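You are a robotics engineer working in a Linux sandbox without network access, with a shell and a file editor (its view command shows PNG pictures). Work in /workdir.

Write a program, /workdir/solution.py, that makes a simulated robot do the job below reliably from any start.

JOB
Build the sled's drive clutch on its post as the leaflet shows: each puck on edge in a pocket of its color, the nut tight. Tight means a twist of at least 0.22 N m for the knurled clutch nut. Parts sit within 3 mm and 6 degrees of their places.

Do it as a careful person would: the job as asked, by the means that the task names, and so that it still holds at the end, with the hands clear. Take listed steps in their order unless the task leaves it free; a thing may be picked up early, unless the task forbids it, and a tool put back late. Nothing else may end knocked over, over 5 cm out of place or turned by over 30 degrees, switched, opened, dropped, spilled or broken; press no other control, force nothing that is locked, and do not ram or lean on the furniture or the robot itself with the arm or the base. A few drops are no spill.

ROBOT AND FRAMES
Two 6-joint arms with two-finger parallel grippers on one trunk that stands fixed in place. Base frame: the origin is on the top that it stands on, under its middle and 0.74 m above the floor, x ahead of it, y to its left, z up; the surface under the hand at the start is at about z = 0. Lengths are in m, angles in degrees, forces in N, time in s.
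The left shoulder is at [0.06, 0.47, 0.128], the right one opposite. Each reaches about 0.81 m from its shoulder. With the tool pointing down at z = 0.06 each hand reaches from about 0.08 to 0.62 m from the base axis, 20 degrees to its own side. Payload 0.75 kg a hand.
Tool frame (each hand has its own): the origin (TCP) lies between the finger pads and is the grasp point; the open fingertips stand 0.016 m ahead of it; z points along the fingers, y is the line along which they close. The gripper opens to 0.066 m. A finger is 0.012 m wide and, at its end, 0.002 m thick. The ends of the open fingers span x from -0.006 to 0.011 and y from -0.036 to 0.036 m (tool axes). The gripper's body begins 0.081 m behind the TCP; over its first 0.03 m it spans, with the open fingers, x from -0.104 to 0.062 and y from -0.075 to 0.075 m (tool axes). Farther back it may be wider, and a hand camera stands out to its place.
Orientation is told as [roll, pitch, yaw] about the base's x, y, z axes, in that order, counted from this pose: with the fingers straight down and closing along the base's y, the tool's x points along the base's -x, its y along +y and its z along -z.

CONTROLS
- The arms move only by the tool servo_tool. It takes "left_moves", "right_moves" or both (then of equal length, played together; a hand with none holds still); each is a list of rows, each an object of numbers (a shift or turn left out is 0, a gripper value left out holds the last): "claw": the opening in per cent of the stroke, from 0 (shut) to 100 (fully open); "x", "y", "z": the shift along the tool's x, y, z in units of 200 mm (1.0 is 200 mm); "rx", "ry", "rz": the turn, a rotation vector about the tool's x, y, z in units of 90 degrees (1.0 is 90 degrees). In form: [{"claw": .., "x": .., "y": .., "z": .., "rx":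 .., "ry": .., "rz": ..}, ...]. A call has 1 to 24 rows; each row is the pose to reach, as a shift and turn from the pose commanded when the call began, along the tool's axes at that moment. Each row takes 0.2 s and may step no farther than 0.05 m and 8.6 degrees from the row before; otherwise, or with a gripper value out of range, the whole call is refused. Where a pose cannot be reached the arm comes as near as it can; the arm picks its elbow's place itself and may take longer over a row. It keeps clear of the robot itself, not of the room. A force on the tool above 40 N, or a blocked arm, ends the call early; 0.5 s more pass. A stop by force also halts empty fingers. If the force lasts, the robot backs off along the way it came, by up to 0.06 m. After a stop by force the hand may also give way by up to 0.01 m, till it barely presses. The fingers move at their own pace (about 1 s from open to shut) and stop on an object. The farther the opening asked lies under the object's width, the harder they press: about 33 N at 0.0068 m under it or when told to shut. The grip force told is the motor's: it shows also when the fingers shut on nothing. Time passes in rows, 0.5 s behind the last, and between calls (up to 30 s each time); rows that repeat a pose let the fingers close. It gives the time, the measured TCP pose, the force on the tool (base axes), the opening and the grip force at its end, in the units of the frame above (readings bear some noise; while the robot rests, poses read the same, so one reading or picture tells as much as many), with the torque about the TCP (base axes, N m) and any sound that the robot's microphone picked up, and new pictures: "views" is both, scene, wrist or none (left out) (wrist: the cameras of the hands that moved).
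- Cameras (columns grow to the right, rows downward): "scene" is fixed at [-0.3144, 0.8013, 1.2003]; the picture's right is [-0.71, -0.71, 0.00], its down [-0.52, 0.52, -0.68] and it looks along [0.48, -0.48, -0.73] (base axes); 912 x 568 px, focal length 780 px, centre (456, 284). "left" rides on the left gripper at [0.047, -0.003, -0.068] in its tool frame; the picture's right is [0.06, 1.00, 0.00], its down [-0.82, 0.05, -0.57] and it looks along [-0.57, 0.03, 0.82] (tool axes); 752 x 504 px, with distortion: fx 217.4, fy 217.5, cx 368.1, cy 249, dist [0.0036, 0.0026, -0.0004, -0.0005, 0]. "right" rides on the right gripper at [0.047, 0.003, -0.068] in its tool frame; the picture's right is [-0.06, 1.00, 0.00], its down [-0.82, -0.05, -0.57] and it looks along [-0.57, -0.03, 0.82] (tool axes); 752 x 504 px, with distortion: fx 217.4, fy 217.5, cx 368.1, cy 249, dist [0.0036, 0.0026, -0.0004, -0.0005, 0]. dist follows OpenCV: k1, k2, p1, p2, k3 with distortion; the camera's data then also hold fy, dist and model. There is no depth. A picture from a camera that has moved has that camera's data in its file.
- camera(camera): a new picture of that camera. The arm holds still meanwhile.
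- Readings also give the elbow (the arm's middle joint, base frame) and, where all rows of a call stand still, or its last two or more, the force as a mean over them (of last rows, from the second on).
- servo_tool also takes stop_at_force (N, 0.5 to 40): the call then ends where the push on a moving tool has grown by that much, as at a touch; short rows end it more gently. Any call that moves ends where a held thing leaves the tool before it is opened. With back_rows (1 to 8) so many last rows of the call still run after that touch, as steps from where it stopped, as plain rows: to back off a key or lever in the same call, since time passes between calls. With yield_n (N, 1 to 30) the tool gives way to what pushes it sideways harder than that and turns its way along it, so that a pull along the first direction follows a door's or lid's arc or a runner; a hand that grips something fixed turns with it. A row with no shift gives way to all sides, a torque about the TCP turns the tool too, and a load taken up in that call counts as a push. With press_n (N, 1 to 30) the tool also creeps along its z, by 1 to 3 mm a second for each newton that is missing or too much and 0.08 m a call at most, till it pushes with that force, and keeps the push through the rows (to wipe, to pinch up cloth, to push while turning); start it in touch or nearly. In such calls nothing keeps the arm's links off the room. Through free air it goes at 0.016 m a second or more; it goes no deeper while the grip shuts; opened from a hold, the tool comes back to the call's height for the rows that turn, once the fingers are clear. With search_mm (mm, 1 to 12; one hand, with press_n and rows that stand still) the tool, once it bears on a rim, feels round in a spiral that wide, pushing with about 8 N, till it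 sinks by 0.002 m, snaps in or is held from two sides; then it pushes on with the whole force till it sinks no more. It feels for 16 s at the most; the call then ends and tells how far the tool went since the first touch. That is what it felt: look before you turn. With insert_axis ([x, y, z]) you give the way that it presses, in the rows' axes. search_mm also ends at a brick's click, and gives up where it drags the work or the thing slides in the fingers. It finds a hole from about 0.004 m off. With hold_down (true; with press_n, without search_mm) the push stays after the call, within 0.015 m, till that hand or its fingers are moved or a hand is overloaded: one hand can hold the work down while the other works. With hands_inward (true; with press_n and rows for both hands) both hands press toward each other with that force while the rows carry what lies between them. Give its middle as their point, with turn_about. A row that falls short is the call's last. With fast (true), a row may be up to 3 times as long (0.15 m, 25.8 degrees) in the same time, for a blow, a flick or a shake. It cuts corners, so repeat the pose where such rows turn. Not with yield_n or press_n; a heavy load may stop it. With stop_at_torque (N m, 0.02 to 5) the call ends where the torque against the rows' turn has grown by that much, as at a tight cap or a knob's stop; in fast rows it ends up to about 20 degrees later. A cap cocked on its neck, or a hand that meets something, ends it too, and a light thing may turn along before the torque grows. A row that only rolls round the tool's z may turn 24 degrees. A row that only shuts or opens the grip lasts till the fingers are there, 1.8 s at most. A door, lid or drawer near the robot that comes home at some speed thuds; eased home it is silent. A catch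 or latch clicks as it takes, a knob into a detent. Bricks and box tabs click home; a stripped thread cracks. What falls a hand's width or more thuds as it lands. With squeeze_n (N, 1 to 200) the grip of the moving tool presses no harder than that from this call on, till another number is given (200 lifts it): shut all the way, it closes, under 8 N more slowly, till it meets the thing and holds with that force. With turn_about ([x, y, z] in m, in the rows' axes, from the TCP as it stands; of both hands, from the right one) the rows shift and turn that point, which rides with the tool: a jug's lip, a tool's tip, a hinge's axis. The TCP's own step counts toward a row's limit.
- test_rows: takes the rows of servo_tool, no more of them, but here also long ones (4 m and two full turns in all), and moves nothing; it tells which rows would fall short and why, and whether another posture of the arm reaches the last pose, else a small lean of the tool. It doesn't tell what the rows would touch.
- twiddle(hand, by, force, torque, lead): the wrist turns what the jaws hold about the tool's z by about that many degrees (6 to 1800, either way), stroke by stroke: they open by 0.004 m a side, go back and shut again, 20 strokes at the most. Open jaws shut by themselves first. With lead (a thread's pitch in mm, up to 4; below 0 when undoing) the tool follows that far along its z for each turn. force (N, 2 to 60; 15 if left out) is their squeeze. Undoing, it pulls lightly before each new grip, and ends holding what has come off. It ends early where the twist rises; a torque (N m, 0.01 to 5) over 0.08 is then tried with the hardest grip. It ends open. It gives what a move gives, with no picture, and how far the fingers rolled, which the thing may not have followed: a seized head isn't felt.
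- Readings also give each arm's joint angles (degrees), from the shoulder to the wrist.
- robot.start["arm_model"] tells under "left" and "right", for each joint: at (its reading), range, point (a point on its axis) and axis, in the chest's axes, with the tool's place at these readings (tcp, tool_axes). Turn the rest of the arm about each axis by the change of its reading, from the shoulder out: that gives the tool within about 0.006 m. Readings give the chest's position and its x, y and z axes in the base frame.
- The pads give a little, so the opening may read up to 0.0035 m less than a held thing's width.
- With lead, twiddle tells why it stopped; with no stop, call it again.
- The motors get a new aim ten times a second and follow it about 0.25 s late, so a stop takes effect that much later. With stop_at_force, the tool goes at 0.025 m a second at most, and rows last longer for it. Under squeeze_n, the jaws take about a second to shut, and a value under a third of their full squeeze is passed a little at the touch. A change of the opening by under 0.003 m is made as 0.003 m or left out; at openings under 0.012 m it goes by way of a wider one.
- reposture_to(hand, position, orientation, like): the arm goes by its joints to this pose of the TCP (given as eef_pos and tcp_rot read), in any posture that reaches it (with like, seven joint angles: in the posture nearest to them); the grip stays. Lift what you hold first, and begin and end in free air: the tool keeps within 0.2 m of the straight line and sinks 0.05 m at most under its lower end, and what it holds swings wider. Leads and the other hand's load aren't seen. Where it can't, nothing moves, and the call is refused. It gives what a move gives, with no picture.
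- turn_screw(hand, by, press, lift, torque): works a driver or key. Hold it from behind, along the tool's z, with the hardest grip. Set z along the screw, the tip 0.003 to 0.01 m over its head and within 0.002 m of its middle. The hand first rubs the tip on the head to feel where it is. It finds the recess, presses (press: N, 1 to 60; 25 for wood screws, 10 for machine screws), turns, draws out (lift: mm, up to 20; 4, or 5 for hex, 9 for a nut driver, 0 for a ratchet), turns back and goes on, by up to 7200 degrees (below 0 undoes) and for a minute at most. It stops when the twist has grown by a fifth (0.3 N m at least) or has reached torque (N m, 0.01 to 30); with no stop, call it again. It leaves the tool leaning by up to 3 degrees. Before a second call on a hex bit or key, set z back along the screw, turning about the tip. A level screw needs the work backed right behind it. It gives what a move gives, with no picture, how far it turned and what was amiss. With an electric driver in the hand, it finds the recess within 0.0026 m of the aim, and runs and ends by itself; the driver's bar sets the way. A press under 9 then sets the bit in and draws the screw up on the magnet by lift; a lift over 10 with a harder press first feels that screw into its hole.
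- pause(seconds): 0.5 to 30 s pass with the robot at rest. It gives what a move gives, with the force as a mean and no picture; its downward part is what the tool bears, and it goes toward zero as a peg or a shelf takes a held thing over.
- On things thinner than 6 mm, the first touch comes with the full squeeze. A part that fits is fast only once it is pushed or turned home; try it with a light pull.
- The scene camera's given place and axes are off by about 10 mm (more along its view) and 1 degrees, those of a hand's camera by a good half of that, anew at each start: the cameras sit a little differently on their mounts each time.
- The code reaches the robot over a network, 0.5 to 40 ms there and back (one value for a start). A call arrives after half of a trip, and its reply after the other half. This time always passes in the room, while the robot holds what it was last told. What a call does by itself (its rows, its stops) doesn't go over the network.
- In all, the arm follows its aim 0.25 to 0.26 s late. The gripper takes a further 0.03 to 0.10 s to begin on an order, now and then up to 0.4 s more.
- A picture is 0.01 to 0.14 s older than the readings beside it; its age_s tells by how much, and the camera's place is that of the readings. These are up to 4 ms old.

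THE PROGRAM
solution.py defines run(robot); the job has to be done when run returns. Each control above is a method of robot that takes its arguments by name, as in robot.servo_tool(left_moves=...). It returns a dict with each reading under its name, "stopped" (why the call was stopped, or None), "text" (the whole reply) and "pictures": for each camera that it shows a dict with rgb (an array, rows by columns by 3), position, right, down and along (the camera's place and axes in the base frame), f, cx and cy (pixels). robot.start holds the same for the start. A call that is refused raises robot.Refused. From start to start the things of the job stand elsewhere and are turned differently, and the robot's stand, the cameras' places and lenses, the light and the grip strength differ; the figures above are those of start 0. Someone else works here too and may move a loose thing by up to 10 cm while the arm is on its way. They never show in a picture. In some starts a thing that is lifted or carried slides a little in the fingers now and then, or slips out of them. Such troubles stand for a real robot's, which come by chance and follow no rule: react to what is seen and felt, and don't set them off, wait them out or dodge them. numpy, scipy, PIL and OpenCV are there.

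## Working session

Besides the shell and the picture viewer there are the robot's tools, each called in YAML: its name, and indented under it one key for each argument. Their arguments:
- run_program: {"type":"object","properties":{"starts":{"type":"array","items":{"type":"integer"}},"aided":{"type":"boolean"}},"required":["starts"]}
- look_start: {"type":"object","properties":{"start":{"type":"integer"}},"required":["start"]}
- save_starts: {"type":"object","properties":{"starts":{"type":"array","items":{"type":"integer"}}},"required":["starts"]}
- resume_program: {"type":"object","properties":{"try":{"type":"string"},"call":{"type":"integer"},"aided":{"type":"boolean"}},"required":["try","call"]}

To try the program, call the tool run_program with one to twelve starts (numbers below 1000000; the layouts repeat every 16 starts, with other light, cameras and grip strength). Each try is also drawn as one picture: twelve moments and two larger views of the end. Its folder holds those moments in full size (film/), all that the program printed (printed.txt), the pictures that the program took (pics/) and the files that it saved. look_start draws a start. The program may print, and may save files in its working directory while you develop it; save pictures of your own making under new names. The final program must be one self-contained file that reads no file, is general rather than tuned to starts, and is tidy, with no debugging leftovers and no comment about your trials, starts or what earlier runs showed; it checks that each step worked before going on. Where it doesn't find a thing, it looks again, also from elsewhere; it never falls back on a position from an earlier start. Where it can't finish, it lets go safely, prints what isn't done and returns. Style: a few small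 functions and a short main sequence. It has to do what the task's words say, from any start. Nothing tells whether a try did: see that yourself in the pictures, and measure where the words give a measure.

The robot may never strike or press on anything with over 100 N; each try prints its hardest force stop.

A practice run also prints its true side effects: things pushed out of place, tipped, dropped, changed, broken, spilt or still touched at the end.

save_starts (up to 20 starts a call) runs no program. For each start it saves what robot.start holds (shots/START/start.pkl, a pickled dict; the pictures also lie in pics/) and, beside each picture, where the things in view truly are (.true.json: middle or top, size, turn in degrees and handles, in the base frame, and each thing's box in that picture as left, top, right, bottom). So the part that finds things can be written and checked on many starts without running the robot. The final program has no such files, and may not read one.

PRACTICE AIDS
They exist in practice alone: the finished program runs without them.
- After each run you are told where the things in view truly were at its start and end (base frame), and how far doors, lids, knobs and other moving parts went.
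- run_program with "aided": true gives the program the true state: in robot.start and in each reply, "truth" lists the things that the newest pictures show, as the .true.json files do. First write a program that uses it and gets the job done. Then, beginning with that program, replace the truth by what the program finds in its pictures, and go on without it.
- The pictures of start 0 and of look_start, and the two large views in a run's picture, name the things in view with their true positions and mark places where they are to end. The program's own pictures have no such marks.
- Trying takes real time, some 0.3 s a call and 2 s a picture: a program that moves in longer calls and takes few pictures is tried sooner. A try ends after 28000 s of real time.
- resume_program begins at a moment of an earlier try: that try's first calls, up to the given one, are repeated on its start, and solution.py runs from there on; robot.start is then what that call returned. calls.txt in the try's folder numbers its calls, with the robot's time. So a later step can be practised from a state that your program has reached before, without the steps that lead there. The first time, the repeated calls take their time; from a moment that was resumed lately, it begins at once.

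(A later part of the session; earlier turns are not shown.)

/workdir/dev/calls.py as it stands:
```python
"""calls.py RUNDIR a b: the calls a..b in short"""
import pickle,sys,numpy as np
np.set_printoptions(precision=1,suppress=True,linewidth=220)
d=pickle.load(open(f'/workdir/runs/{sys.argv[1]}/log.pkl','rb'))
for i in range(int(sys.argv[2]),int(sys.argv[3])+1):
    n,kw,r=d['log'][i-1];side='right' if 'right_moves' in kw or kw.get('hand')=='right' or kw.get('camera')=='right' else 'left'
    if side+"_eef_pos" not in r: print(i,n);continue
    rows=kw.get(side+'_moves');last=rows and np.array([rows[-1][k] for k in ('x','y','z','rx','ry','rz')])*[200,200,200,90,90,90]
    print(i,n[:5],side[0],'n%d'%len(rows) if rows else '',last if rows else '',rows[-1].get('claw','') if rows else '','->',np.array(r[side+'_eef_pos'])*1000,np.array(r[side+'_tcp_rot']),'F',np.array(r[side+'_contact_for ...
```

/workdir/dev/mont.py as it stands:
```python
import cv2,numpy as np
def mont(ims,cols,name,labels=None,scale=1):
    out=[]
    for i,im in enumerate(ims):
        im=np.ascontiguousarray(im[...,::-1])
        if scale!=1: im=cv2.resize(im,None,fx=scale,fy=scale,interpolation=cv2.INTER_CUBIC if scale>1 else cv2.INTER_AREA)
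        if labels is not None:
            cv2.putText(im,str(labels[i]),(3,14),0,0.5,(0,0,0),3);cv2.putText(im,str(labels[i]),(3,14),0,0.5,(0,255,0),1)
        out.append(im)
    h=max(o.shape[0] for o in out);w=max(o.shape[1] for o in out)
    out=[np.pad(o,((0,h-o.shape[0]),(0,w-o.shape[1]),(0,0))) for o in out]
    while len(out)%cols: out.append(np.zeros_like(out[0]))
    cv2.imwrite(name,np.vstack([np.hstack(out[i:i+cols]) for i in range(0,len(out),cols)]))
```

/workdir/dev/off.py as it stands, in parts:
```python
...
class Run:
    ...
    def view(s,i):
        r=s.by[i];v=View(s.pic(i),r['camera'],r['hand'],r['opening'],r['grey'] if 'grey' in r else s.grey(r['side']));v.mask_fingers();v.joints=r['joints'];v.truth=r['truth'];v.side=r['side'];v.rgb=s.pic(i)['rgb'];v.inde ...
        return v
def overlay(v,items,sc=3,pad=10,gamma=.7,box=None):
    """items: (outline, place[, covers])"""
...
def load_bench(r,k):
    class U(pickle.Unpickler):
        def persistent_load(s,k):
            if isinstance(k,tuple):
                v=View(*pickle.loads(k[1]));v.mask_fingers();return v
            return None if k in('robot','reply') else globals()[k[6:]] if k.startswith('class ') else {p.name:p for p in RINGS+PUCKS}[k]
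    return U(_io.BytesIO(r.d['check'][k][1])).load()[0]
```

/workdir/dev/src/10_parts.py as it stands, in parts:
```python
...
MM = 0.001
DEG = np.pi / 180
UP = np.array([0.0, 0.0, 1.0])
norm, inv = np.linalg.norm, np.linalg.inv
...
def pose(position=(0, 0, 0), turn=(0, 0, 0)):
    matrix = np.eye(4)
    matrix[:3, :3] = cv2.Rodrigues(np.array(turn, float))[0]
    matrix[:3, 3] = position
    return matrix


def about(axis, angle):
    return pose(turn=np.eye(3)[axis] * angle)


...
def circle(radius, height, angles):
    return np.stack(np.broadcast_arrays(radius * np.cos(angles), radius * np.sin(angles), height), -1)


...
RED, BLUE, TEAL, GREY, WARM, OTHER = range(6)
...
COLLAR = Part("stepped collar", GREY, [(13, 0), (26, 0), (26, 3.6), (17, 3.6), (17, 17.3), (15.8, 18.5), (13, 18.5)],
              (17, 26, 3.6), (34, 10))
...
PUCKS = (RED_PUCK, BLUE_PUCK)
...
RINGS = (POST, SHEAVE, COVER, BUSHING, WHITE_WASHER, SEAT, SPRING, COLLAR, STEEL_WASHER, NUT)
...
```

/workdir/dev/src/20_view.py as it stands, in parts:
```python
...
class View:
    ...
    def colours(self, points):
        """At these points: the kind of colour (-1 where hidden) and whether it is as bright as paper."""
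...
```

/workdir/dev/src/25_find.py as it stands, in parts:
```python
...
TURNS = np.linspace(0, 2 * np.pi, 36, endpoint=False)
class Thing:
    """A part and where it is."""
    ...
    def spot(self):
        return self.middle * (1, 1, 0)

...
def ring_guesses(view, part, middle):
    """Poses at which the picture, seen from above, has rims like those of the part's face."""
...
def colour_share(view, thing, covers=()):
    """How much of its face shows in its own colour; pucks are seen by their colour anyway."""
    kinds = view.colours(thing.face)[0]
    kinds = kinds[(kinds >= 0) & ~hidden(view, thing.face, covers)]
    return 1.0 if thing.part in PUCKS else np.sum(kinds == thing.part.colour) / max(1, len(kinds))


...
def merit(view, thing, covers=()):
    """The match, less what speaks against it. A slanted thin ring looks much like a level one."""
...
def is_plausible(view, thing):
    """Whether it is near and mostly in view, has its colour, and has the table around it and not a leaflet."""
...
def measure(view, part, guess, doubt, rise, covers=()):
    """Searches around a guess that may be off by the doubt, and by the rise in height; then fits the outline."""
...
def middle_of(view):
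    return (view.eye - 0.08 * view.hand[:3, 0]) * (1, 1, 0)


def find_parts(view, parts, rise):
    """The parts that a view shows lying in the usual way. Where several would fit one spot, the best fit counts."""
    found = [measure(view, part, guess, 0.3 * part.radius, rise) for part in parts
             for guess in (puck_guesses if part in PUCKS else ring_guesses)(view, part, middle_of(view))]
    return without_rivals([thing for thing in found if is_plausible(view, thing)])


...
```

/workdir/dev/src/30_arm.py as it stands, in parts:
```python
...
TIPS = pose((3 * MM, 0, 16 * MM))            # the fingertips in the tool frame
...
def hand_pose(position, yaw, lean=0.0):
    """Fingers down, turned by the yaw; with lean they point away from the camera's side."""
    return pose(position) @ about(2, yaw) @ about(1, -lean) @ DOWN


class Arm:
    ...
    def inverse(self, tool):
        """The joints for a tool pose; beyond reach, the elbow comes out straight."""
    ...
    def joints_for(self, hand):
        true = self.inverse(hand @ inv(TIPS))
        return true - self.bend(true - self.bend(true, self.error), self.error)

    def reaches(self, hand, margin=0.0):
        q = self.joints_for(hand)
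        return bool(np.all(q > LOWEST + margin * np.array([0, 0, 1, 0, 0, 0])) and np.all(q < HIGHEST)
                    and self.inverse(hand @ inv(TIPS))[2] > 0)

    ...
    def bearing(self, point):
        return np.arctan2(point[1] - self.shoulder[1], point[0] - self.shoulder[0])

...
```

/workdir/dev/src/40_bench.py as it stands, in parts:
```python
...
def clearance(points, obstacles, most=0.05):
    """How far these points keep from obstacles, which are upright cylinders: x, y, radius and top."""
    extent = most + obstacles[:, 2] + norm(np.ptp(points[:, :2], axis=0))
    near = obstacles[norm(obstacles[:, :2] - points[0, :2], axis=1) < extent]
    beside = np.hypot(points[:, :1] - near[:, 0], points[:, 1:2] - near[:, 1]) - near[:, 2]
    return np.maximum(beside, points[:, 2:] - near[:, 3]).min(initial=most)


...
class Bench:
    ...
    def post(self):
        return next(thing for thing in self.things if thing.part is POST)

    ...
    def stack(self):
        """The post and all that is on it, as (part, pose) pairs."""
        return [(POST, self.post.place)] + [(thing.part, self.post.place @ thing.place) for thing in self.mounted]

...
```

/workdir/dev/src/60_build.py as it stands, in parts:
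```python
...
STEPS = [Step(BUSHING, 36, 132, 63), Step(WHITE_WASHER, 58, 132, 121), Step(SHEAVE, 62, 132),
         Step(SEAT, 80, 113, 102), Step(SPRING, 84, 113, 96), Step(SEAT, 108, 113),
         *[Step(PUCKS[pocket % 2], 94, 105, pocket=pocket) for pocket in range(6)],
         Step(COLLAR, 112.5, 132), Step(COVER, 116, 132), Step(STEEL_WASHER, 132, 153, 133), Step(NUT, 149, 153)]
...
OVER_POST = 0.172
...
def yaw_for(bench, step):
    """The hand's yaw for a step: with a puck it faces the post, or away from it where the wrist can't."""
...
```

```bash
cd /workdir; grep -n "checkpoint ===== 10" -A60 runs/039_start109/dev.txt | cut -c1-220 | head -90
```

```text
185:  checkpoint ===== 10 call 533 t 1149
186-  seen #78 red puck [ 255.1 -252.8   17.3] tilt 89 m0.71 TRUE [ 255 -249] z19 tilt90
187-  gripped right [-0.8  0.  -0.4] open 14.8 tipz 16.9 lean 0 F23
188-  aside right [105.    5.   13.4] got [105.4   8.5  11.7] [-0.5 -1.2 -0.3]
189-  seen #79 red puck [103.1   5.6  15.4] tilt 89 m0.67 TRUE [102   7] z14 tilt90
190-  gripped left [-0.7  0.   1.7] open 14.8 tipz 16.5 lean 30 F23
191-  held #80 shift [-0.5  0.3  0.6] turn [-0.6  0.   0.3] m0.62 open 14.8
192-  stack #80 [301.2  27.4  -0.9] tilt [0.1 0. ] yaw 43.9 m0.70
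193-  sighted [-10.2   1.9] z171.0 tilt [0.4 0.5] TRUE [  7. -35.] z170 tilt90
194-  stack #81 [301.6  26.7   0.4] tilt [ 0.1 -0.1] yaw 43.8 m0.55
195-  sighted [-0.4  0.3] z106.1 tilt [-0.   0.4] TRUE [ 11. -45.] z106 tilt90
196-  settled [-0.1 -0.4] z109.9 tilt [-0.1  0.3] call 573
197-  low [ 0.  -0.3] z99.5 tilt [-0.1 -0.1] call 574
198-  held #82 shift [-0.1  0.8  0. ] turn [-0.3 -0.   0. ] m0.56 open 14.8
199-  stack #82 [301.3  26.9  -1.1] tilt [0.1 0.1] yaw 44.0 m0.74
200-  sighted [-9.2  2.6] z171.7 tilt [0.4 0.8] TRUE [  6. -37.] z170 tilt90
201-  stack #83 [301.5  26.6   0. ] tilt [0.  0.1] yaw 43.8 m0.56
202-  sighted [ 1.2 -0.2] z109.3 tilt [0.3 0.8] TRUE [ 11. -46.] z109 tilt90
203-  settled [-0.4 -0.2] z111.5 tilt [0.3 0.9] call 581
204-  low [-0.7 -0.6] z96.6 tilt [0.3 0.6] call 582
205-  MISHAP 585 the red puck isn't in its place
206-  found #84 red puck [401.4  82.   16.4] tilt 75 m0.72 TRUE [333  63] z94 tilt90
207-  seen #85 red puck [379.2  56.1  17.8] tilt 76 m0.00 TRUE [333  63] z94 tilt90
208-  MISHAP 599 the red puck isn't where it was
209-  found #86 red puck [377.2  59.4  16. ] tilt 75 m0.50 TRUE [333  63] z94 tilt90
210-  MISHAP 606 the red puck has no room around it
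211-  found #87 red puck [351.9 -66.8  16. ] tilt 38 m0.52 TRUE [312 -14] z94 tilt90
212-  seen #88 red puck [351.9 -66.8  16. ] tilt 38 m0.00 TRUE [312 -14] z94 tilt90
213-  MISHAP 616 the red puck isn't where it was
214-  found #90 red puck [410.8 127.   16.4] tilt 75 m0.54 TRUE [333  63] z94 tilt90
215-  seen #91 red puck [410.8 127.   16.4] tilt 75 m0.00 TRUE [333  63] z94 tilt90
216-  MISHAP 629 the red puck isn't where it was
217-  found #94 red puck [389.   55.   12.5] tilt 33 m0.52 TRUE [333  63] z94 tilt90
218-   !! 641 servo_tool stopped in row 23 (left hand): the force on the tool passed its limit at 40 N (the readings are from after the []
219-  MISHAP 641 the left arm was stopped in row 23 (left hand): the force on the tool passed its limit at 40 N (the readings are from after the stop)
220-  seen #95 red puck [389.   55.   12.5] tilt 33 m0.00 TRUE [345  38] z94 tilt90
221-  MISHAP 647 the red puck isn't where it was
222-  caught #97 [309.4  38.7 149.6] tilt 48 m0.30 merit 0.30
223-  caught #97 [263.2  49.7 105.8] tilt 37 m0.65 merit 0.65
224-  new [263.2  49.7 105.8] now 0.62 before 0.17
225-  found #97 red puck [263.2  49.7 105.8] tilt 37 m0.65 TRUE [264  58] z94 tilt90
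226-  seen #98 red puck [261.6  52.8 103.2] tilt 23 m0.51 TRUE [264  58] z94 tilt90
227-  MISHAP 662 the red puck isn't between the fingers
228-  found #99 red puck [352.6 -51.3  12.3] tilt 34 m0.56 TRUE [298 -15] z94 tilt90
229-  seen #100 red puck [324.2 -39.   13.9] tilt 38 m0.02 TRUE [298 -15] z94 tilt90
230-  MISHAP 673 the red puck isn't where it was
231-  found #101 red puck [398.9  93.8  15.3] tilt 65 m0.58 TRUE [342  51] z94 tilt90
232-  seen #102 red puck [398.9  93.8  15.3] tilt 65 m0.00 TRUE [342  51] z94 tilt90
233-  MISHAP 685 the red puck isn't where it was
234-  found #105 red puck [404.   37.7  15.5] tilt 37 m0.55 TRUE [342  51] z94 tilt90
235-  seen #106 red puck [404.   37.7  15.5] tilt 37 m0.00 TRUE [342  51] z94 tilt90
236-  MISHAP 699 the red puck isn't where it was
237-  found #107 red puck [379.2  63.8  14.8] tilt 91 m0.52 TRUE [342  51] z94 tilt90
238-  seen #108 red puck [379.2  63.8  14.8] tilt 91 m0.00 TRUE [342  51] z94 tilt90
239-  MISHAP 709 the red puck isn't where it was
```

```bash
cd /workdir/dev; python calls.py ../runs/039_start109 578 590 2>&1 | cut -c1-260; cat > t1.py <<'E'
from off import *
r=Run('/workdir/runs/039_start109')
b=load_bench(r,10)
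arm=b.left
step=STEPS[10]
b.post.place=pose((.3015,.0266,0))@about(2,43.8*DEG)
b.mounted.append(Thing(step.part,step.place))
print('yaw',yaw_for(b,step)/DEG, arm.bearing(b.post.spot)/DEG)
for turn in (0,40,-40,80,-80,180):
    hand=hand_pose(Thing(*b.stack[-1]).spot+UP*OVER_POST,yaw_for(b,step)+turn*DEG)
    print(turn,arm.reaches(hand),arm.joints_for(hand)/DEG, arm.inverse(hand@inv(TIPS))[2]/DEG)
print(arm.error/DEG)
E
python t1.py
```

```text
578 camera
579 servo l n16 [-11.7   1.4  60.   -0.1  -0.2   0.2]  -> [313.3 -17.1 127.3] [  0.5   1.1 -75.4] F [ 4.2 -9.2  3. ] o14.8  
580 camera
581 servo l n4 [ 0.9 -0.4  0.8  0.2  0.5  0.1]  -> [312.9 -15.6 129.5] [  0.6   1.4 -75.4] F [-3.2  5.7 -3.6] o14.8  
582 servo l n10 [ 0.1  0.1 16.2  0.2  1.8  0. ]  -> [313.4 -15.8 114.7] [  0.3   3.1 -75.4] F [-2.3  4.6 -2.9] o14.8  
583 servo l n4 [-0.3  0.5 -3.7 -0.1 -0.2 -0. ]  -> [313.4 -16.2 116.7] [  0.3   3.  -75.4] F [ 1.8 -4.  -0.4] o14.8  
584 servo l n6 [ 0.  0.  0.  0. -0. -0.] 36.06060606060606 -> [313.2 -16.2 116.7] [  0.2   3.  -75.4] F [ 0.2 -1.6  0.8] o24.2  
585 servo l n13 [ 19.3  -3.7 -71.8   0.2  -0.1  -0.2]  -> [305.3  -2.1 191.6] [  0.2   2.8 -75.2] F [ 4.1 -7.5  3.2] o24.2  
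586 repos l    -> [305.4  -2.2 191.3] [  0.2   2.8 -75.2] F [ 3.4 -6.8  3. ] o24.2  
587 repos r    -> [ 259.5 -418.2  298.9] [ 0.3 -1.9  3.6] F [0.3 1.  1.2] o65.9  
588 servo l n6 [ 0.  0.  0. -0. -0. -0.] 56.36363636363636 -> [305.4  -2.1 190.5] [  0.1   2.9 -75.2] F [-2.6  5.3 -2.5] o37.1  
589 servo l n7 [ 14.1  -2.7 -23.3   0.1   0.1  -0. ]  -> [298.8  10.  215.7] [  0.    2.9 -75.2] F [-2.1  4.4 -4.3] o37.1  
590 servo l n24 [416.8  57.7 -61.7  -0.   -0.3 -76.1] 100.0 -> [249.9 426.1 298.2] [0.9 0.3 0.6] F [ 3.  -0.6  2.4] o65.9  
yaw 283.79999999999995 -61.424861134457586
0 False [-62.73  64.67   0.38   0.81 115.86  12.84] 0.0
40 False [-62.52  64.66   0.38   0.81 115.87 -26.95] 0.0
-40 False [-62.91  64.63   0.38   0.81 115.91  52.66] 0.0
80 False [-62.37  64.6    0.38   0.81 115.93 -66.8 ] 0.0
-80 False [-62.97  64.55   0.38   0.81 115.99  92.6 ] 0.0
180 False [ -62.59   62.62    4.06    0.81  114.24 -167.02] 3.6811033086862226
[ 0.    0.04 -0.33 -0.81 -0.7   0.63  0.06 -0.06]
```

```bash
cd /workdir; grep -n "checkpoint ===== 14" -A30 runs/039_start110/dev.txt | cut -c1-330 | head -40; echo; grep -n "checkpoint ===== 12" -A50 runs/039_start2053/dev.txt | cut -c1-250 | head -60
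```

```text
217:  checkpoint ===== 14 call 494 t 1075
218-  seen #89 steel washer [ 516.8 -177.7   19.4] tilt 0 m0.65 TRUE [ 515 -175] z14 tilt0
219-  gripped right [1.7 0.  0.1] open 42.8 tipz 19.5 lean 0 F20
220-  aside right [120.   5.   0.] got [120.4   6.    4.8] [-0.5 -3.  -2.2]
221-  seen #90 steel washer [105.6  26.3  -1.2] tilt 1 m0.03 TRUE [ 78 -57] z0 tilt0
222-  MISHAP 517 the steel washer isn't where it was
223-  found #91 steel washer [ 70.6 -61.1   5.2] tilt 0 m0.83 TRUE [ 78 -57] z0 tilt0
224-  seen #92 steel washer [ 69.8 -62.4   1.9] tilt 0 m0.73 TRUE [ 78 -57] z0 tilt0
225-   !! 529 servo_tool None ["left hand out of reach, approached as far as the arm can: row 1 (row 1: the arm would meet the robot's body; short by 0.005 m and 0.0 degrees)"]
226-  MISHAP 529 the left arm fell short
227-  seen #93 steel washer [ 69.6 -62.4   2.1] tilt 0 m0.70 TRUE [ 78 -57] z0 tilt0
228-   !! 541 servo_tool None ["left hand out of reach, approached as far as the arm can: row 1 (row 1: the arm would meet the robot's body; short by 0.005 m and 0.0 degrees)"]
229-  MISHAP 541 the left arm fell short
230-  seen #94 steel washer [ 69.8 -62.4   1.9] tilt 1 m0.74 TRUE [ 78 -57] z0 tilt0
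231-   !! 553 servo_tool None ["left hand out of reach, approached as far as the arm can: row 1 (row 1: the arm would meet the robot's body; short by 0.007 m and 1.0 degrees)"]
232-  MISHAP 553 the left arm fell short
233-  seen #95 steel washer [ 69.7 -62.4   1.8] tilt 1 m0.74 TRUE [ 78 -57] z0 tilt0
234-   !! 565 servo_tool None ["left hand out of reach, approached as far as the arm can: row 1 (row 1: the arm would meet the robot's body; short by 0.005 m and 0.0 degrees)"]
235-  MISHAP 565 the left arm fell short
236-  seen #96 steel washer [ 69.6 -62.5   2.1] tilt 1 m0.73 TRUE [ 78 -57] z0 tilt0
237-   !! 577 servo_tool None ["left hand out of reach, approached as far as the arm can: row 1 (row 1: the arm would meet the robot's body; short by 0.005 m and 0.0 degrees)"]
238-  MISHAP 577 the left arm fell short
239-  seen #97 steel washer [ 70.  -62.3   2.1] tilt 1 m0.73 TRUE [ 78 -57] z0 tilt0
240-   !! 588 servo_tool None ["left hand out of reach, approached as far as the arm can: row 1 (row 1: the arm would meet the robot's body; short by 0.005 m and 0.0 degrees)"]
241-  MISHAP 588 the left arm fell short
242-  seen #98 steel washer [ 69.8 -62.4   2. ] tilt 0 m0.72 TRUE [ 78 -57] z0 tilt0
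243-   !! 600 servo_tool None ["left hand out of reach, approached as far as the arm can: row 1 (row 1: the arm would meet the robot's body; short by 0.006 m and 1.0 degrees)"]
244-  MISHAP 600 the left arm fell short
245-  seen #99 steel washer [ 69.7 -62.1   2.2] tilt 1 m0.71 TRUE [ 78 -57] z0 tilt0
246-   !! 613 servo_tool None ["left hand out of reach, approached as far as the arm can: row 1 (row 1: the arm would meet the robot's body; short by 0.007 m and 1.0 degrees)"]
247-  MISHAP 613 the left arm fell short

195:  checkpoint ===== 12 call 446 t 948
196-  seen #83 stepped collar [127.7 110.3  23.6] tilt 157 m0.07 TRUE [93 67] z0 tilt0
197-  MISHAP 449 the stepped collar isn't where it was
198-  found #84 stepped collar [402.  284.4  12.9] tilt 158 m0.53 TRUE [93 67] z0 tilt0
199-  seen #85 stepped collar [387.1 262.5  23.1] tilt 64 m0.16 TRUE [93 67] z0 tilt0
200-  MISHAP 459 the stepped collar isn't where it was
201-  found #88 stepped collar [363.8 171.3  11.2] tilt 154 m0.50 TRUE [93 67] z0 tilt0
202-   !! 472 servo_tool stopped in row 21 (left hand): the force on the tool passed its limit at 51 N (the readings are from after the []
203-  MISHAP 472 the left arm was stopped in row 21 (left hand): the force on the tool passed its limit at 51 N (the readings are from after the stop)
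204-   !! 477 servo_tool stopped in row 12 (left hand): the force on the tool passed its limit at 46 N (the readings are from after the []
205-  MISHAP 477 the left arm was stopped in row 12 (left hand): the force on the tool passed its limit at 46 N (the readings are from after the stop)
206-   !! 482 servo_tool stopped in row 12 (left hand): the force on the tool passed its limit at 47 N (the readings are from after the []
207-  MISHAP 482 the left arm was stopped in row 12 (left hand): the force on the tool passed its limit at 47 N (the readings are from after the stop)
208-   !! 487 servo_tool stopped in row 12 (left hand): the force on the tool passed its limit at 46 N (the readings are from after the []
209-  MISHAP 487 the left arm was stopped in row 12 (left hand): the force on the tool passed its limit at 46 N (the readings are from after the stop)
210-   !! 492 servo_tool stopped in row 12 (left hand): the force on the tool passed its limit at 64 N (the readings are from after the []
211-  MISHAP 492 the left arm was stopped in row 12 (left hand): the force on the tool passed its limit at 64 N (the readings are from after the stop)
212-   !! 497 servo_tool stopped in row 12 (left hand): the force on the tool passed its limit at 53 N (the readings are from after the []
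213-  MISHAP 497 the left arm was stopped in row 12 (left hand): the force on the tool passed its limit at 53 N (the readings are from after the stop)
214-   !! 502 servo_tool stopped in row 12 (left hand): the force on the tool passed its limit at 46 N (the readings are from after the []
215-  MISHAP 502 the left arm was stopped in row 12 (left hand): the force on the tool passed its limit at 46 N (the readings are from after the stop)
216-   !! 507 servo_tool stopped in row 12 (left hand): the force on the tool passed its limit at 53 N (the readings are from after the []
217-  MISHAP 507 the left arm was stopped in row 12 (left hand): the force on the tool passed its limit at 53 N (the readings are from after the stop)
218-   !! 512 servo_tool stopped in row 12 (left hand): the force on the tool passed its limit at 65 N (the readings are from after the []
219-  MISHAP 512 the left arm was stopped in row 12 (left hand): the force on the tool passed its limit at 65 N (the readings are from after the stop)
220-   !! 517 servo_tool stopped in row 12 (left hand): the force on the tool passed its limit at 52 N (the readings are from after the []
221-  MISHAP 517 the left arm was stopped in row 12 (left hand): the force on the tool passed its limit at 52 N (the readings are from after the stop)
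```

```bash
cd /workdir; python - <<'E'
import json,glob
for s in range(16):
    T={}
    for f in glob.glob(f'shots/{s}/pics/*.true.json'):
        d=json.load(open(f))
        for t in (d if isinstance(d,list) else d.get('things',d)):
            T[t['name']]=t
    if s==0: print(list(T.values())[0]); 
    print(s,' '.join('%s(%d,%d)'%(''.join(w[:3] for w in n.split()),t['centre'][0]*1000,t['centre'][1]*1000) for n,t in sorted(T.items())))
E
```

```text
{'name': 'bronze bushing', 'centre': [0.447, 0.049, 0.011], 'size': [0.036, 0.036, 0.022], 'yaw': -55.0, 'tilt': 0, 'foot_top_z': [0.0, 0.022], 'box': [331, 217, 351, 239]}
0 blasprsea(515,-105) bluclupuc(305,-195) brobus(447,49) clucov(521,541) knuclunut(194,-69) redclupuc(305,-99) slishe(239,357) stecluwas(515,-175) stestecol(477,-285) whithrwas(515,45) yelcluspr(482,141)
1 blasprsea(463,-206) bluclupuc(255,-295) brobus(141,101) clucov(553,423) knuclunut(326,-17) redclupuc(255,-199) slishe(205,331) stecluwas(466,-280) stestecol(159,-233) whithrwas(465,-55) yelcluspr(378,195)
2 blasprsea(465,-155) bluclupuc(255,-245) brobus(150,157) clucov(532,518) knuclunut(165,-70) redclupuc(255,-149) slishe(327,397) stecluwas(464,-236) stestecol(381,-52) whithrwas(465,-5) yelcluspr(173,45)
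3 blasprsea(515,-105) bluclupuc(305,-195) brobus(242,234) clucov(602,528) knuclunut(294,-286) redclupuc(305,-99) slishe(286,399) stecluwas(515,-175) stestecol(456,-275) whithrwas(515,45) yelcluspr(477,192)
4 blasprsea(460,-147) bluclupuc(255,-245) brobus(219,249) clucov(565,482) knuclunut(147,-278) redclupuc(255,-149) slishe(337,415) stecluwas(465,-225) stestecol(121,74) whithrwas(465,-5) yelcluspr(414,232)
5 blasprsea(462,-58) bluclupuc(255,-145) brobus(155,193) clucov(560,556) knuclunut(263,-219) redclupuc(255,-49) slishe(358,525) stecluwas(465,-125) stestecol(152,98) whithrwas(465,95) yelcluspr(439,226)
6 blasprsea(415,-105) bluclupuc(205,-195) brobus(332,82) clucov(465,565) knuclunut(282,-235) redclupuc(205,-99) slishe(236,598) stecluwas(415,-175) stestecol(371,222) whithrwas(415,45) yelcluspr(280,330)
7 blasprsea(468,-56) bluclupuc(255,-145) brobus(318,37) clucov(451,571) knuclunut(330,-38) redclupuc(255,-49) slishe(243,555) stecluwas(465,-125) stestecol(264,-236) whithrwas(465,95) yelcluspr(236,400)
8 blasprsea(515,-105) bluclupuc(305,-195) brobus(201,129) clucov(536,567) knuclunut(137,70) redclupuc(305,-99) slishe(356,458) stecluwas(515,-175) stestecol(420,37) whithrwas(514,55) yelcluspr(240,247)
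9 blasprsea(415,-205) bluclupuc(205,-295) brobus(151,24) clucov(346,467) knuclunut(276,-361) redclupuc(205,-199) slishe(96,246) stecluwas(415,-275) stestecol(505,-194) whithrwas(415,-55) yelcluspr(143,113)
10 blasprsea(465,-105) bluclupuc(255,-195) brobus(198,333) clucov(535,545) knuclunut(439,327) redclupuc(255,-99) slishe(305,494) stecluwas(465,-175) stestecol(164,236) whithrwas(465,45) yelcluspr(267,343)
11 blasprsea(415,-155) bluclupuc(205,-245) brobus(314,55) clucov(373,503) knuclunut(317,-250) redclupuc(205,-149) slishe(198,291) stecluwas(415,-225) stestecol(132,52) whithrwas(415,-5) yelcluspr(392,163)
12 blasprsea(515,-205) bluclupuc(305,-295) brobus(398,180) clucov(584,466) knuclunut(445,-35) redclupuc(305,-199) slishe(243,301) stecluwas(515,-275) stestecol(678,-330) whithrwas(515,-55) yelcluspr(500,143)
13 blasprsea(465,-255) bluclupuc(255,-345) brobus(126,75) clucov(434,327) knuclunut(383,-219) redclupuc(255,-249) slishe(133,273) stecluwas(465,-325) stestecol(326,-418) whithrwas(464,-104) yelcluspr(404,-18)
14 blasprsea(515,-105) bluclupuc(305,-195) brobus(201,181) clucov(532,471) knuclunut(276,111) redclupuc(305,-99) slishe(290,498) stecluwas(515,-175) stestecol(487,284) whithrwas(514,53) yelcluspr(370,287)
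15 blasprsea(515,-105) bluclupuc(305,-195) brobus(402,93) clucov(595,542) knuclunut(223,-13) redclupuc(305,-99) slishe(256,430) stecluwas(515,-175) stestecol(391,-5) whithrwas(515,45) yelcluspr(511,160)
```

```bash
cd /workdir/dev; cat ev.py; cat > t1.py <<'E'
from off import *
r=Run('/workdir/runs/039_start2053')
ims=[]
P={p.name:p for p in RINGS+PUCKS}
for i in (83,84,86,87,88):
    v=r.view(i)
    items=[(P[n].outline,pl) for tag,k,n,pl in r.d['events'] if k==i and tag in('found','seen')]
    ims.append(overlay(v,items,sc=1,box=(0,0,752,504)))
    print(i,v.side,v.hand[:3,3]*1000)
mont(ims,'/workdir/v/t.png',2) if False else None
import numpy as np
ims.append(np.zeros_like(ims[0]))
cv2.imwrite('/workdir/v/t.png',np.vstack([np.hstack(ims[i:i+2]) for i in (0,2,4)])[...,::-1])
E
python t1.py; python calls.py ../runs/039_start2053 466 478 | cut -c1-200
```

```text
"""ev.py RUNDIR idx... : overlays of the logged fits"""
from off import *
def show(r,idx,out='/workdir/v/ev.png',cols=3,sc=3,pad=25,tags=None):
    P={p.name:p for p in RINGS+PUCKS};ims=[]
    for i in idx:
        v=r.view(i);items=[(P[n].outline,pl) for tag,j,n,pl in r.d['events'] if j==i and (tags is None or tag in tags)]
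        im=overlay(v,items,sc=sc,pad=pad).copy();cv2.putText(im,str(i),(5,20),0,.7,(255,255,0),2);ims.append(im)
    mont(ims,cols,out)
if __name__=='__main__':
    tags=os.environ.get('TAGS');show(Run('/workdir/runs/'+sys.argv[1]),[int(a) for a in sys.argv[2:]],tags=tags and tags.split(','),cols=int(os.environ.get('COLS',3)),pad=int(os.environ.get('PAD',25)),sc=int(os.environ.get('SC',3)))
83 left [146.22  98.03  52.36]
84 left [144.88  95.63 198.64]
86 left [332.58 282.8  200.27]
87 left [375.79 302.03 198.27]
88 left [267.55 299.5  199.86]
466 camera
467 servo l n10 [-40.9  18.8  11.8  -0.3  -5.2   0.1] 100.0 -> [377.7 301.2 215.4] [  0.2 -21.2  -0.9] F [-1.2  1.7 -1.8] o66.0  
468 camera
469 servo l n12 [ 98.5  -3.1 -39.    0.5  12.6  -0.3] 100.0 -> [273.2 298.4 216.3] [-0.4 -9.  -0.8] F [ 1.5 -0.5 -0.9] o66.0  
470 camera
471 servo l n24 [-61.1 -78.3  14.7  30.6  -7.9 116.1] 100.0 -> [332.  220.1 214.4] [   1.1  -21.1 -120.8] F [-4.7  3.3 -3.1] o66.0  
472 servo l n23 [ 26.9  50.7 138.1  27.9  -6.8  59.8] 100.0 -> [369.2 170.5 126.6] [  1.3 -26.1 174.1] F [1.2 0.4 4. ] o66.0  STOP
473 repos l    -> [368.8 170.4 127.8] [  1.3 -26.3 174. ] F [-0.3 -0.6  2.4] o66.0  
474 repos r    -> [ 252.2 -415.6  297.3] [ 2.7  0.3 -3.7] F [-0.3  0.2  0.1] o66.0  
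475 servo l n6 [ 0.  0.  0.  0.  0. -0.] 100.0 -> [369.  170.3 127.9] [  1.3 -26.2 174. ] F [ 0.  -0.3  1.5] o66.0  
476 servo l n14 [-37.6   2.8 -76.5  -0.1  -0.2  -0.1]  -> [367.7 170.4 210.9] [  1.3 -26.4 174.2] F [-5.2  4.4 -3.1] o66.0  
477 servo l n14 [ 60.9  -3.4 124.7   1.4  -2.1   0.8] 100.0 -> [370.  169.5 126.2] [  1.6 -26.1 173.6] F [-2.7  2.6  1.8] o66.0  STOP
478 repos l    -> [370.  169.6 126.9] [  1.6 -26.1 173.6] F [-3.6  2.3 -0.8] o66.0  
```

View /workdir/v/t.png

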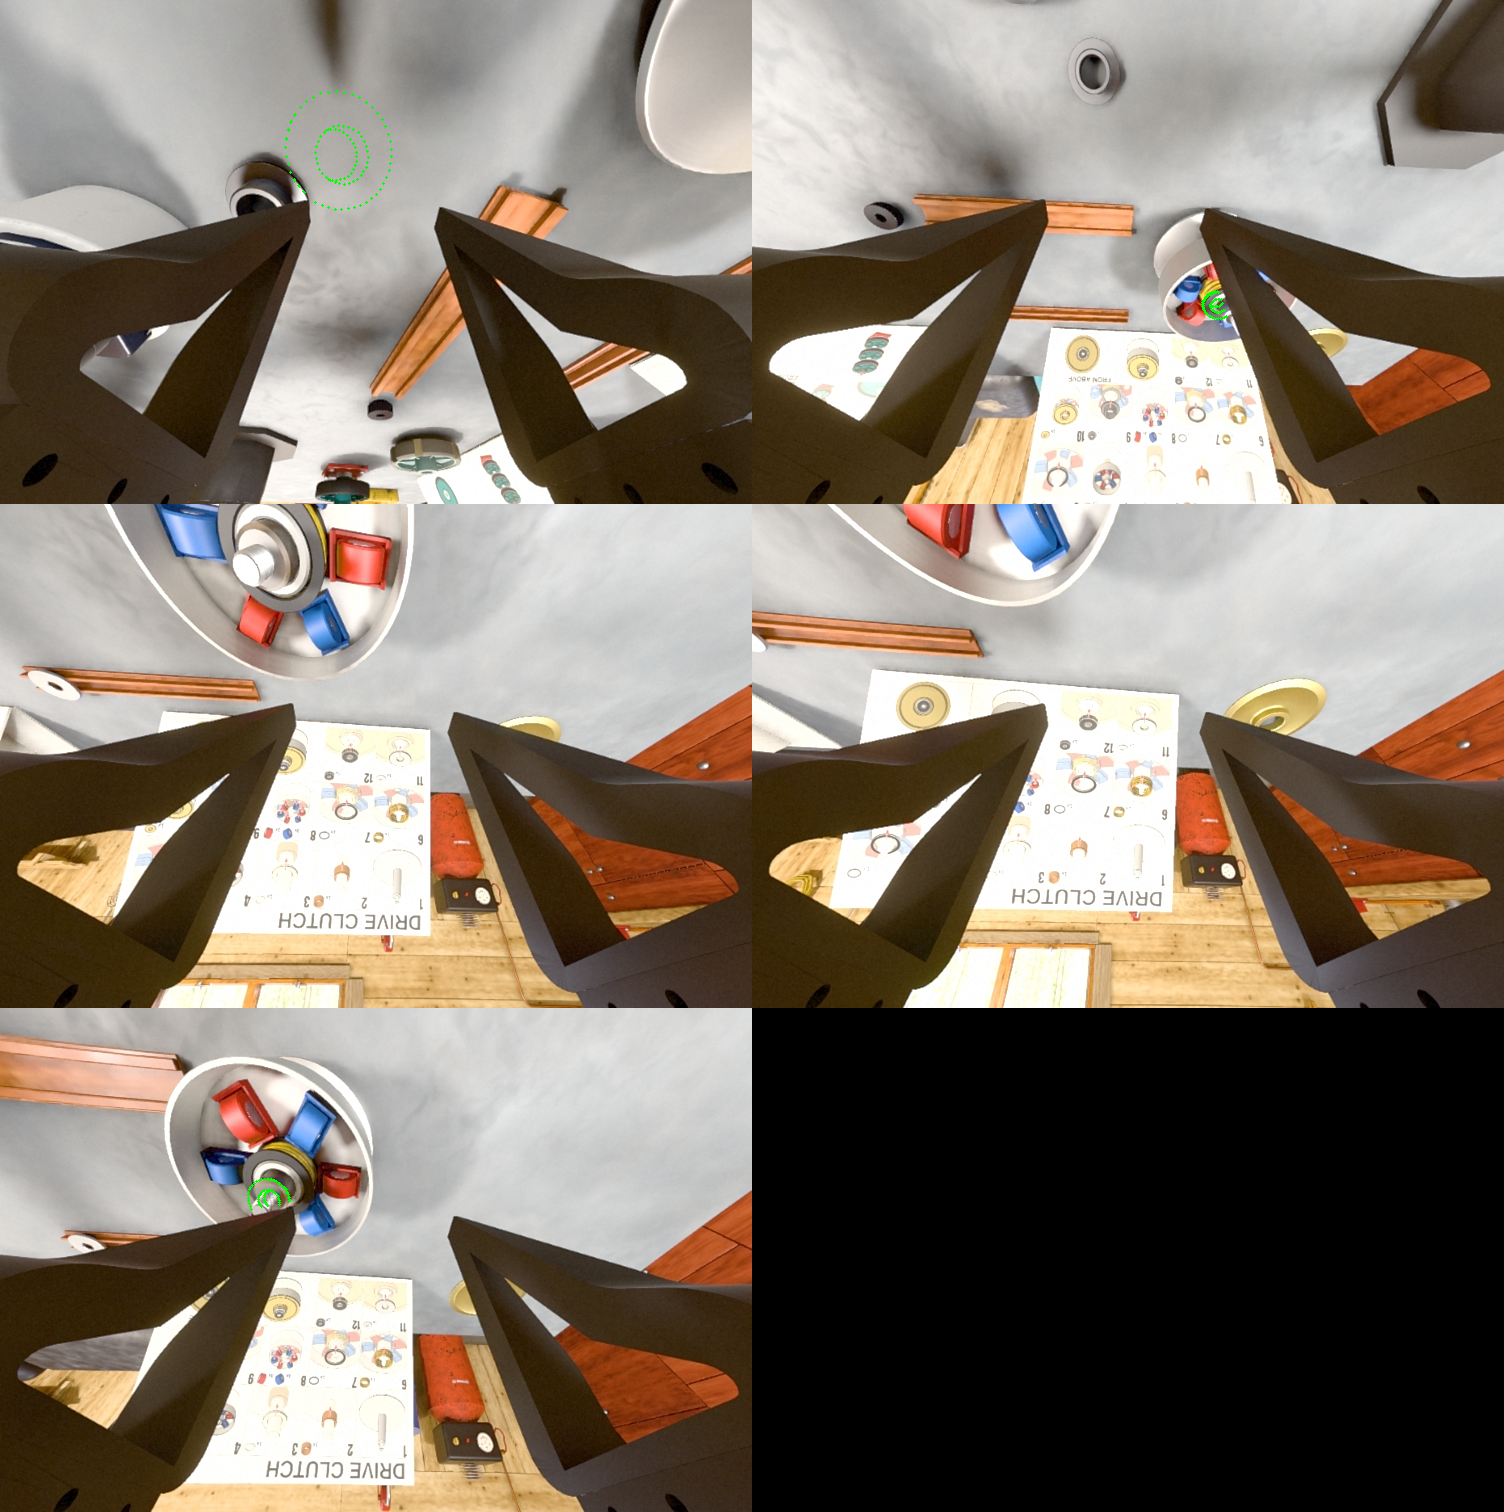

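```bash
cd /workdir/dev; cat > t1.py <<'E'
from off import *
r=Run('/workdir/runs/039_start2053')
b=load_bench(r,12)
v=r.view(84)
for g in ring_guesses(v,COLLAR,middle_of(v)):
    t=measure(v,COLLAR,g,0.3*COLLAR.radius,9*MM)
    around, paper = v.colours(t.spot + circle(t.part.radius + np.array([[0.012], [0.02], [0.03]]), 0, TURNS))
    print(g[:3,3]*1000,t.middle*1000,'%.2f'%t.match,is_plausible(v,t),merit(v,t),colour_share(v,t),np.mean(around==GREY),np.mean(paper))
F=find_parts(v,RINGS+PUCKS,9*MM)
for t in F: print(t.part.name,t.middle*1000,t.match,clearance(t.spot[None] + UP * 0.02, b.fixtures))
print(v.grey,[(t.part.name,t.spot*1000) for t in b.things])
E
python t1.py; grep -n "blocked" -B8 -A12 ../runs/039_start109/dev.txt | cut -c1-250 | head -50; python calls.py ../runs/039_start109 126 142 | cut -c1-200
```

```text
[436.54 235.99   0.  ] [429.27 233.22   9.85] 0.28 False 0.13462326151603368 0.3055555555555556 0.5277777777777778 0.06481481481481481
[85.54 71.33  0.  ] [85.81 64.42  6.01] 0.52 True 0.5155290873563104 1.0 0.9444444444444444 0.0
[382.38 229.49   0.  ] [382.49 228.89   8.27] 0.34 False 0.1922141033578744 0.0 0.5925925925925926 0.046296296296296294
[187.38 -56.51   0.  ] [186.49 -53.01   8.96] 0.15 False 0.15137246697634696 1.0 0.7870370370370371 0.0
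[ 261.04 -229.84    0.  ] [ 252.65 -221.35    9.3 ] 0.31 False 0.3099231675933804 1.0 0.5555555555555556 0.0
clutch nut [ 253.94 -220.88    8.24] 0.8741468940279555 0.05
white thrust washer [86.34 64.95 19.25] 0.571950331502796 0.05
red puck [411.41 250.34  18.66] 0.42133332372113563 0.05
[180. 175. 171.] [('clutch cover', array([557.72, 553.53,   0.  ])), ('post', array([294.18, 227.28,   0.  ])), ('steel washer', array([ 456.22, -133.94,    0.  ])), ('clutch nut', array([ 256.02, -217.41,    0.  ])), ('stepped collar', array([144.98,  96.44,   0.  ]))]
37-  low [-0.3  0.6] z121.8 tilt [ 0.6 -1. ] call 116
38-  stack #27 [301.5  26.9  -0.2] tilt [ 0.2 -0. ] yaw 0.0 m0.64
39-  seated #27 white thrust washer [-0.6  1.3  0.6] a2 m0.47 TRUE [300  30] z58 tilt0
40-  checkpoint ===== 2 call 121 t 269
41-  seen #28 sliding sheave [135.8 269.5   1.4] tilt 0 m0.73 TRUE [133 273] z0 tilt0
42-  gripped left [-0.  -0.  34.6] open 37.4 tipz 36.0 lean 0 F23
43-  held #29 shift [-0.2  0.1  0. ] turn [-0.   0.1 -0. ] m0.71 open 37.4
44-  sighted [  9.9 -15.5] z174.8 tilt [-0.1  0.3] TRUE [ 10. -16.] z174 tilt0
45:   !! 133 servo_tool stopped in row 7 (left hand): the arm was blocked; the commanded pose is now the measured one []
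46:  MISHAP 133 the left arm was stopped in row 7 (left hand): the arm was blocked
47-  held #30 shift [ 0.8  0.1 -0.2] turn [-0.1  1.3  0. ] m0.70 open 37.4
48-  aside left [285.  215.   34.6] got [286.3 213.8  35.3] [ 1.1 -1.5 -5.7]
49-  seen #31 sliding sheave [286.6 213.9   0.8] tilt 0 m0.72 TRUE [283 218] z0 tilt0
50-  gripped left [ 0.5 -0.1 35. ] open 37.4 tipz 35.8 lean 0 F22
51-  held #32 shift [-0.1  0.1 -0.2] turn [-0.   0.2 -0. ] m0.69 open 37.4
52-  sighted [  7.8 -13.9] z166.2 tilt [ 0.5 -0.9] TRUE [  8. -14.] z164 tilt1
53:   !! 160 servo_tool stopped in row 6 (left hand): the arm was blocked; the commanded pose is now the measured one []
54:  MISHAP 160 the left arm was stopped in row 6 (left hand): the arm was blocked
55-  held #33 shift [ 0.2  0.  -0. ] turn [-0.   0.4  0. ] m0.71 open 37.4
56-  aside left [285.  215.   34.9] got [284.3 214.5  36.1] [-2.6  2.1 -7.8]
57-  seen #34 sliding sheave [283.6 215.2   0.8] tilt 0 m0.73 TRUE [280 219] z0 tilt0
58-  gripped left [ 0.7 -0.  34.7] open 37.4 tipz 35.4 lean 0 F22
59-  held #35 shift [-0.2  0.2 -0.3] turn [-0.1  0.   0. ] m0.69 open 37.4
60-  sighted [  8. -15.] z167.9 tilt [ 0.1 -0.4] TRUE [  8. -15.] z167 tilt0
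61-  held #36 shift [ 0. -0.  0.] turn [-0.  0. -0.] m0.69 open 37.4
62-  sighted [ 1.  -0.4] z133.3 tilt [ 0.1 -0.5] TRUE [1. 0.] z131 tilt1
63-  settled [-0.2 -0.6] z136.7 tilt [ 0.  -0.3] call 190
64-  through [ 1.2 -1. ] z125.6 tilt [ 0.5 -1.4] TRUE [ 1. -1.] z122 tilt2
65-  held #37 shift [ 0.1 -0.   0. ] turn [ 0.   0.1 -0. ] m0.70 open 37.4
66-  low [ 0.7 -0.8] z62.7 tilt [-0.2  0.2] call 193
126 servo l n8 [-0.7 -0.1 18.2  0.   0.2  0. ]  -> [137.5 272.5  50.7] [  0.8   0.7 -68.7] F [0.6 2.8 0.3] o58.1  
127 servo l n6 [-0.  0.  0. -0. -0.  0.] 0.0 -> [137.3 272.3  50.8] [  0.6   0.7 -68.8] F [0.2 2.  0.6] o37.4  
128 servo l n7 [  0.3   0.5 -29.9  -0.1   0.   -0.1]  -> [137.1 274.   76.1] [  0.6   1.7 -68.7] F [-1.1 -0.3 -8.2] o37.4  
129 servo l n24 [-276.2   67.5 -151.1   -0.2   -0.1   -7.5]  -> [301.1  35.6 221.3] [  0.9   1.7 -61.5] F [-4.5  9.1 -9.3] o37.4  
130 servo l n8 [-19.2  -0.1  -9.6   0.1  -1.   -0.7]  -> [310.7  15.  216.6] [  0.9   2.1 -60.5] F [ 2.9 -6.4 -4.4] o37.4  
131 servo l n7 [-3.3  0.  -0.6  0.  -0.9 -0. ]  -> [313.3  13.3 224.9] [  0.7   0.4 -60.4] F [-3.1  5.9 -9.2] o37.4  
132 camera
133 servo l n13 [17.3 -0.4 36.  -0.1  0.3  0.2]  -> [305.7  24.6 174.2] [  1.    5.9 -60.4] F [-4.9  8.5 -9.3] o37.4  STOP
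134 repos l    -> [305.6  24.2 174.1] [  0.9   6.  -60.5] F [ 1.9 -2.8 -4.8] o37.4  
135 repos r    -> [ 258.2 -418.9  299.8] [-0.2 -2.1  3.4] F [-0.3 -0.3 -1.9] o65.9  
136 servo l n9 [  5.6   0.2 -40.9   0.1   0.1  -0. ]  -> [305.2  24.2 212.5] [  0.8   6.5 -60.3] F [ 1.6 -2.5 -5.4] o37.4  
137 camera
138 servo l n24 [163.6  78.  166.    0.2  -4.8 -12.1]  -> [285.3 219.   79.1] [  0.7  -0.4 -48.5] F [ 0.1  0.9 -2.7] o37.4  
139 servo l n2 [-2.3 -1.4 -6.3  0.1 -1.  -0. ]  -> [284.9 218.8  78.6] [  0.6  -0.3 -48.5] F [-1.3  0.9 -5.9] o37.4  
140 servo l n8 [-0.  -0.3 20.3 -0.   0.2  0. ]  -> [285.9 218.   58. ] [  0.7  -0.4 -48.5] F [-0.6  1.1 -6.4] o37.4  
141 servo l n4 [ 0.1 -0.1  2.8  0.   0.1 -0. ]  -> [284.7 218.9  54.6] [  0.7  -0.2 -48.3] F [-0.8  1.  -7.4] o37.4  
142 servo l n4 [ 0.  -0.   2.5  0.  -0.   0. ]  -> [285.3 218.6  53.4] [  0.7  -0.3 -48.3] F [-1.7  1.9 -4.7] o37.4  
```

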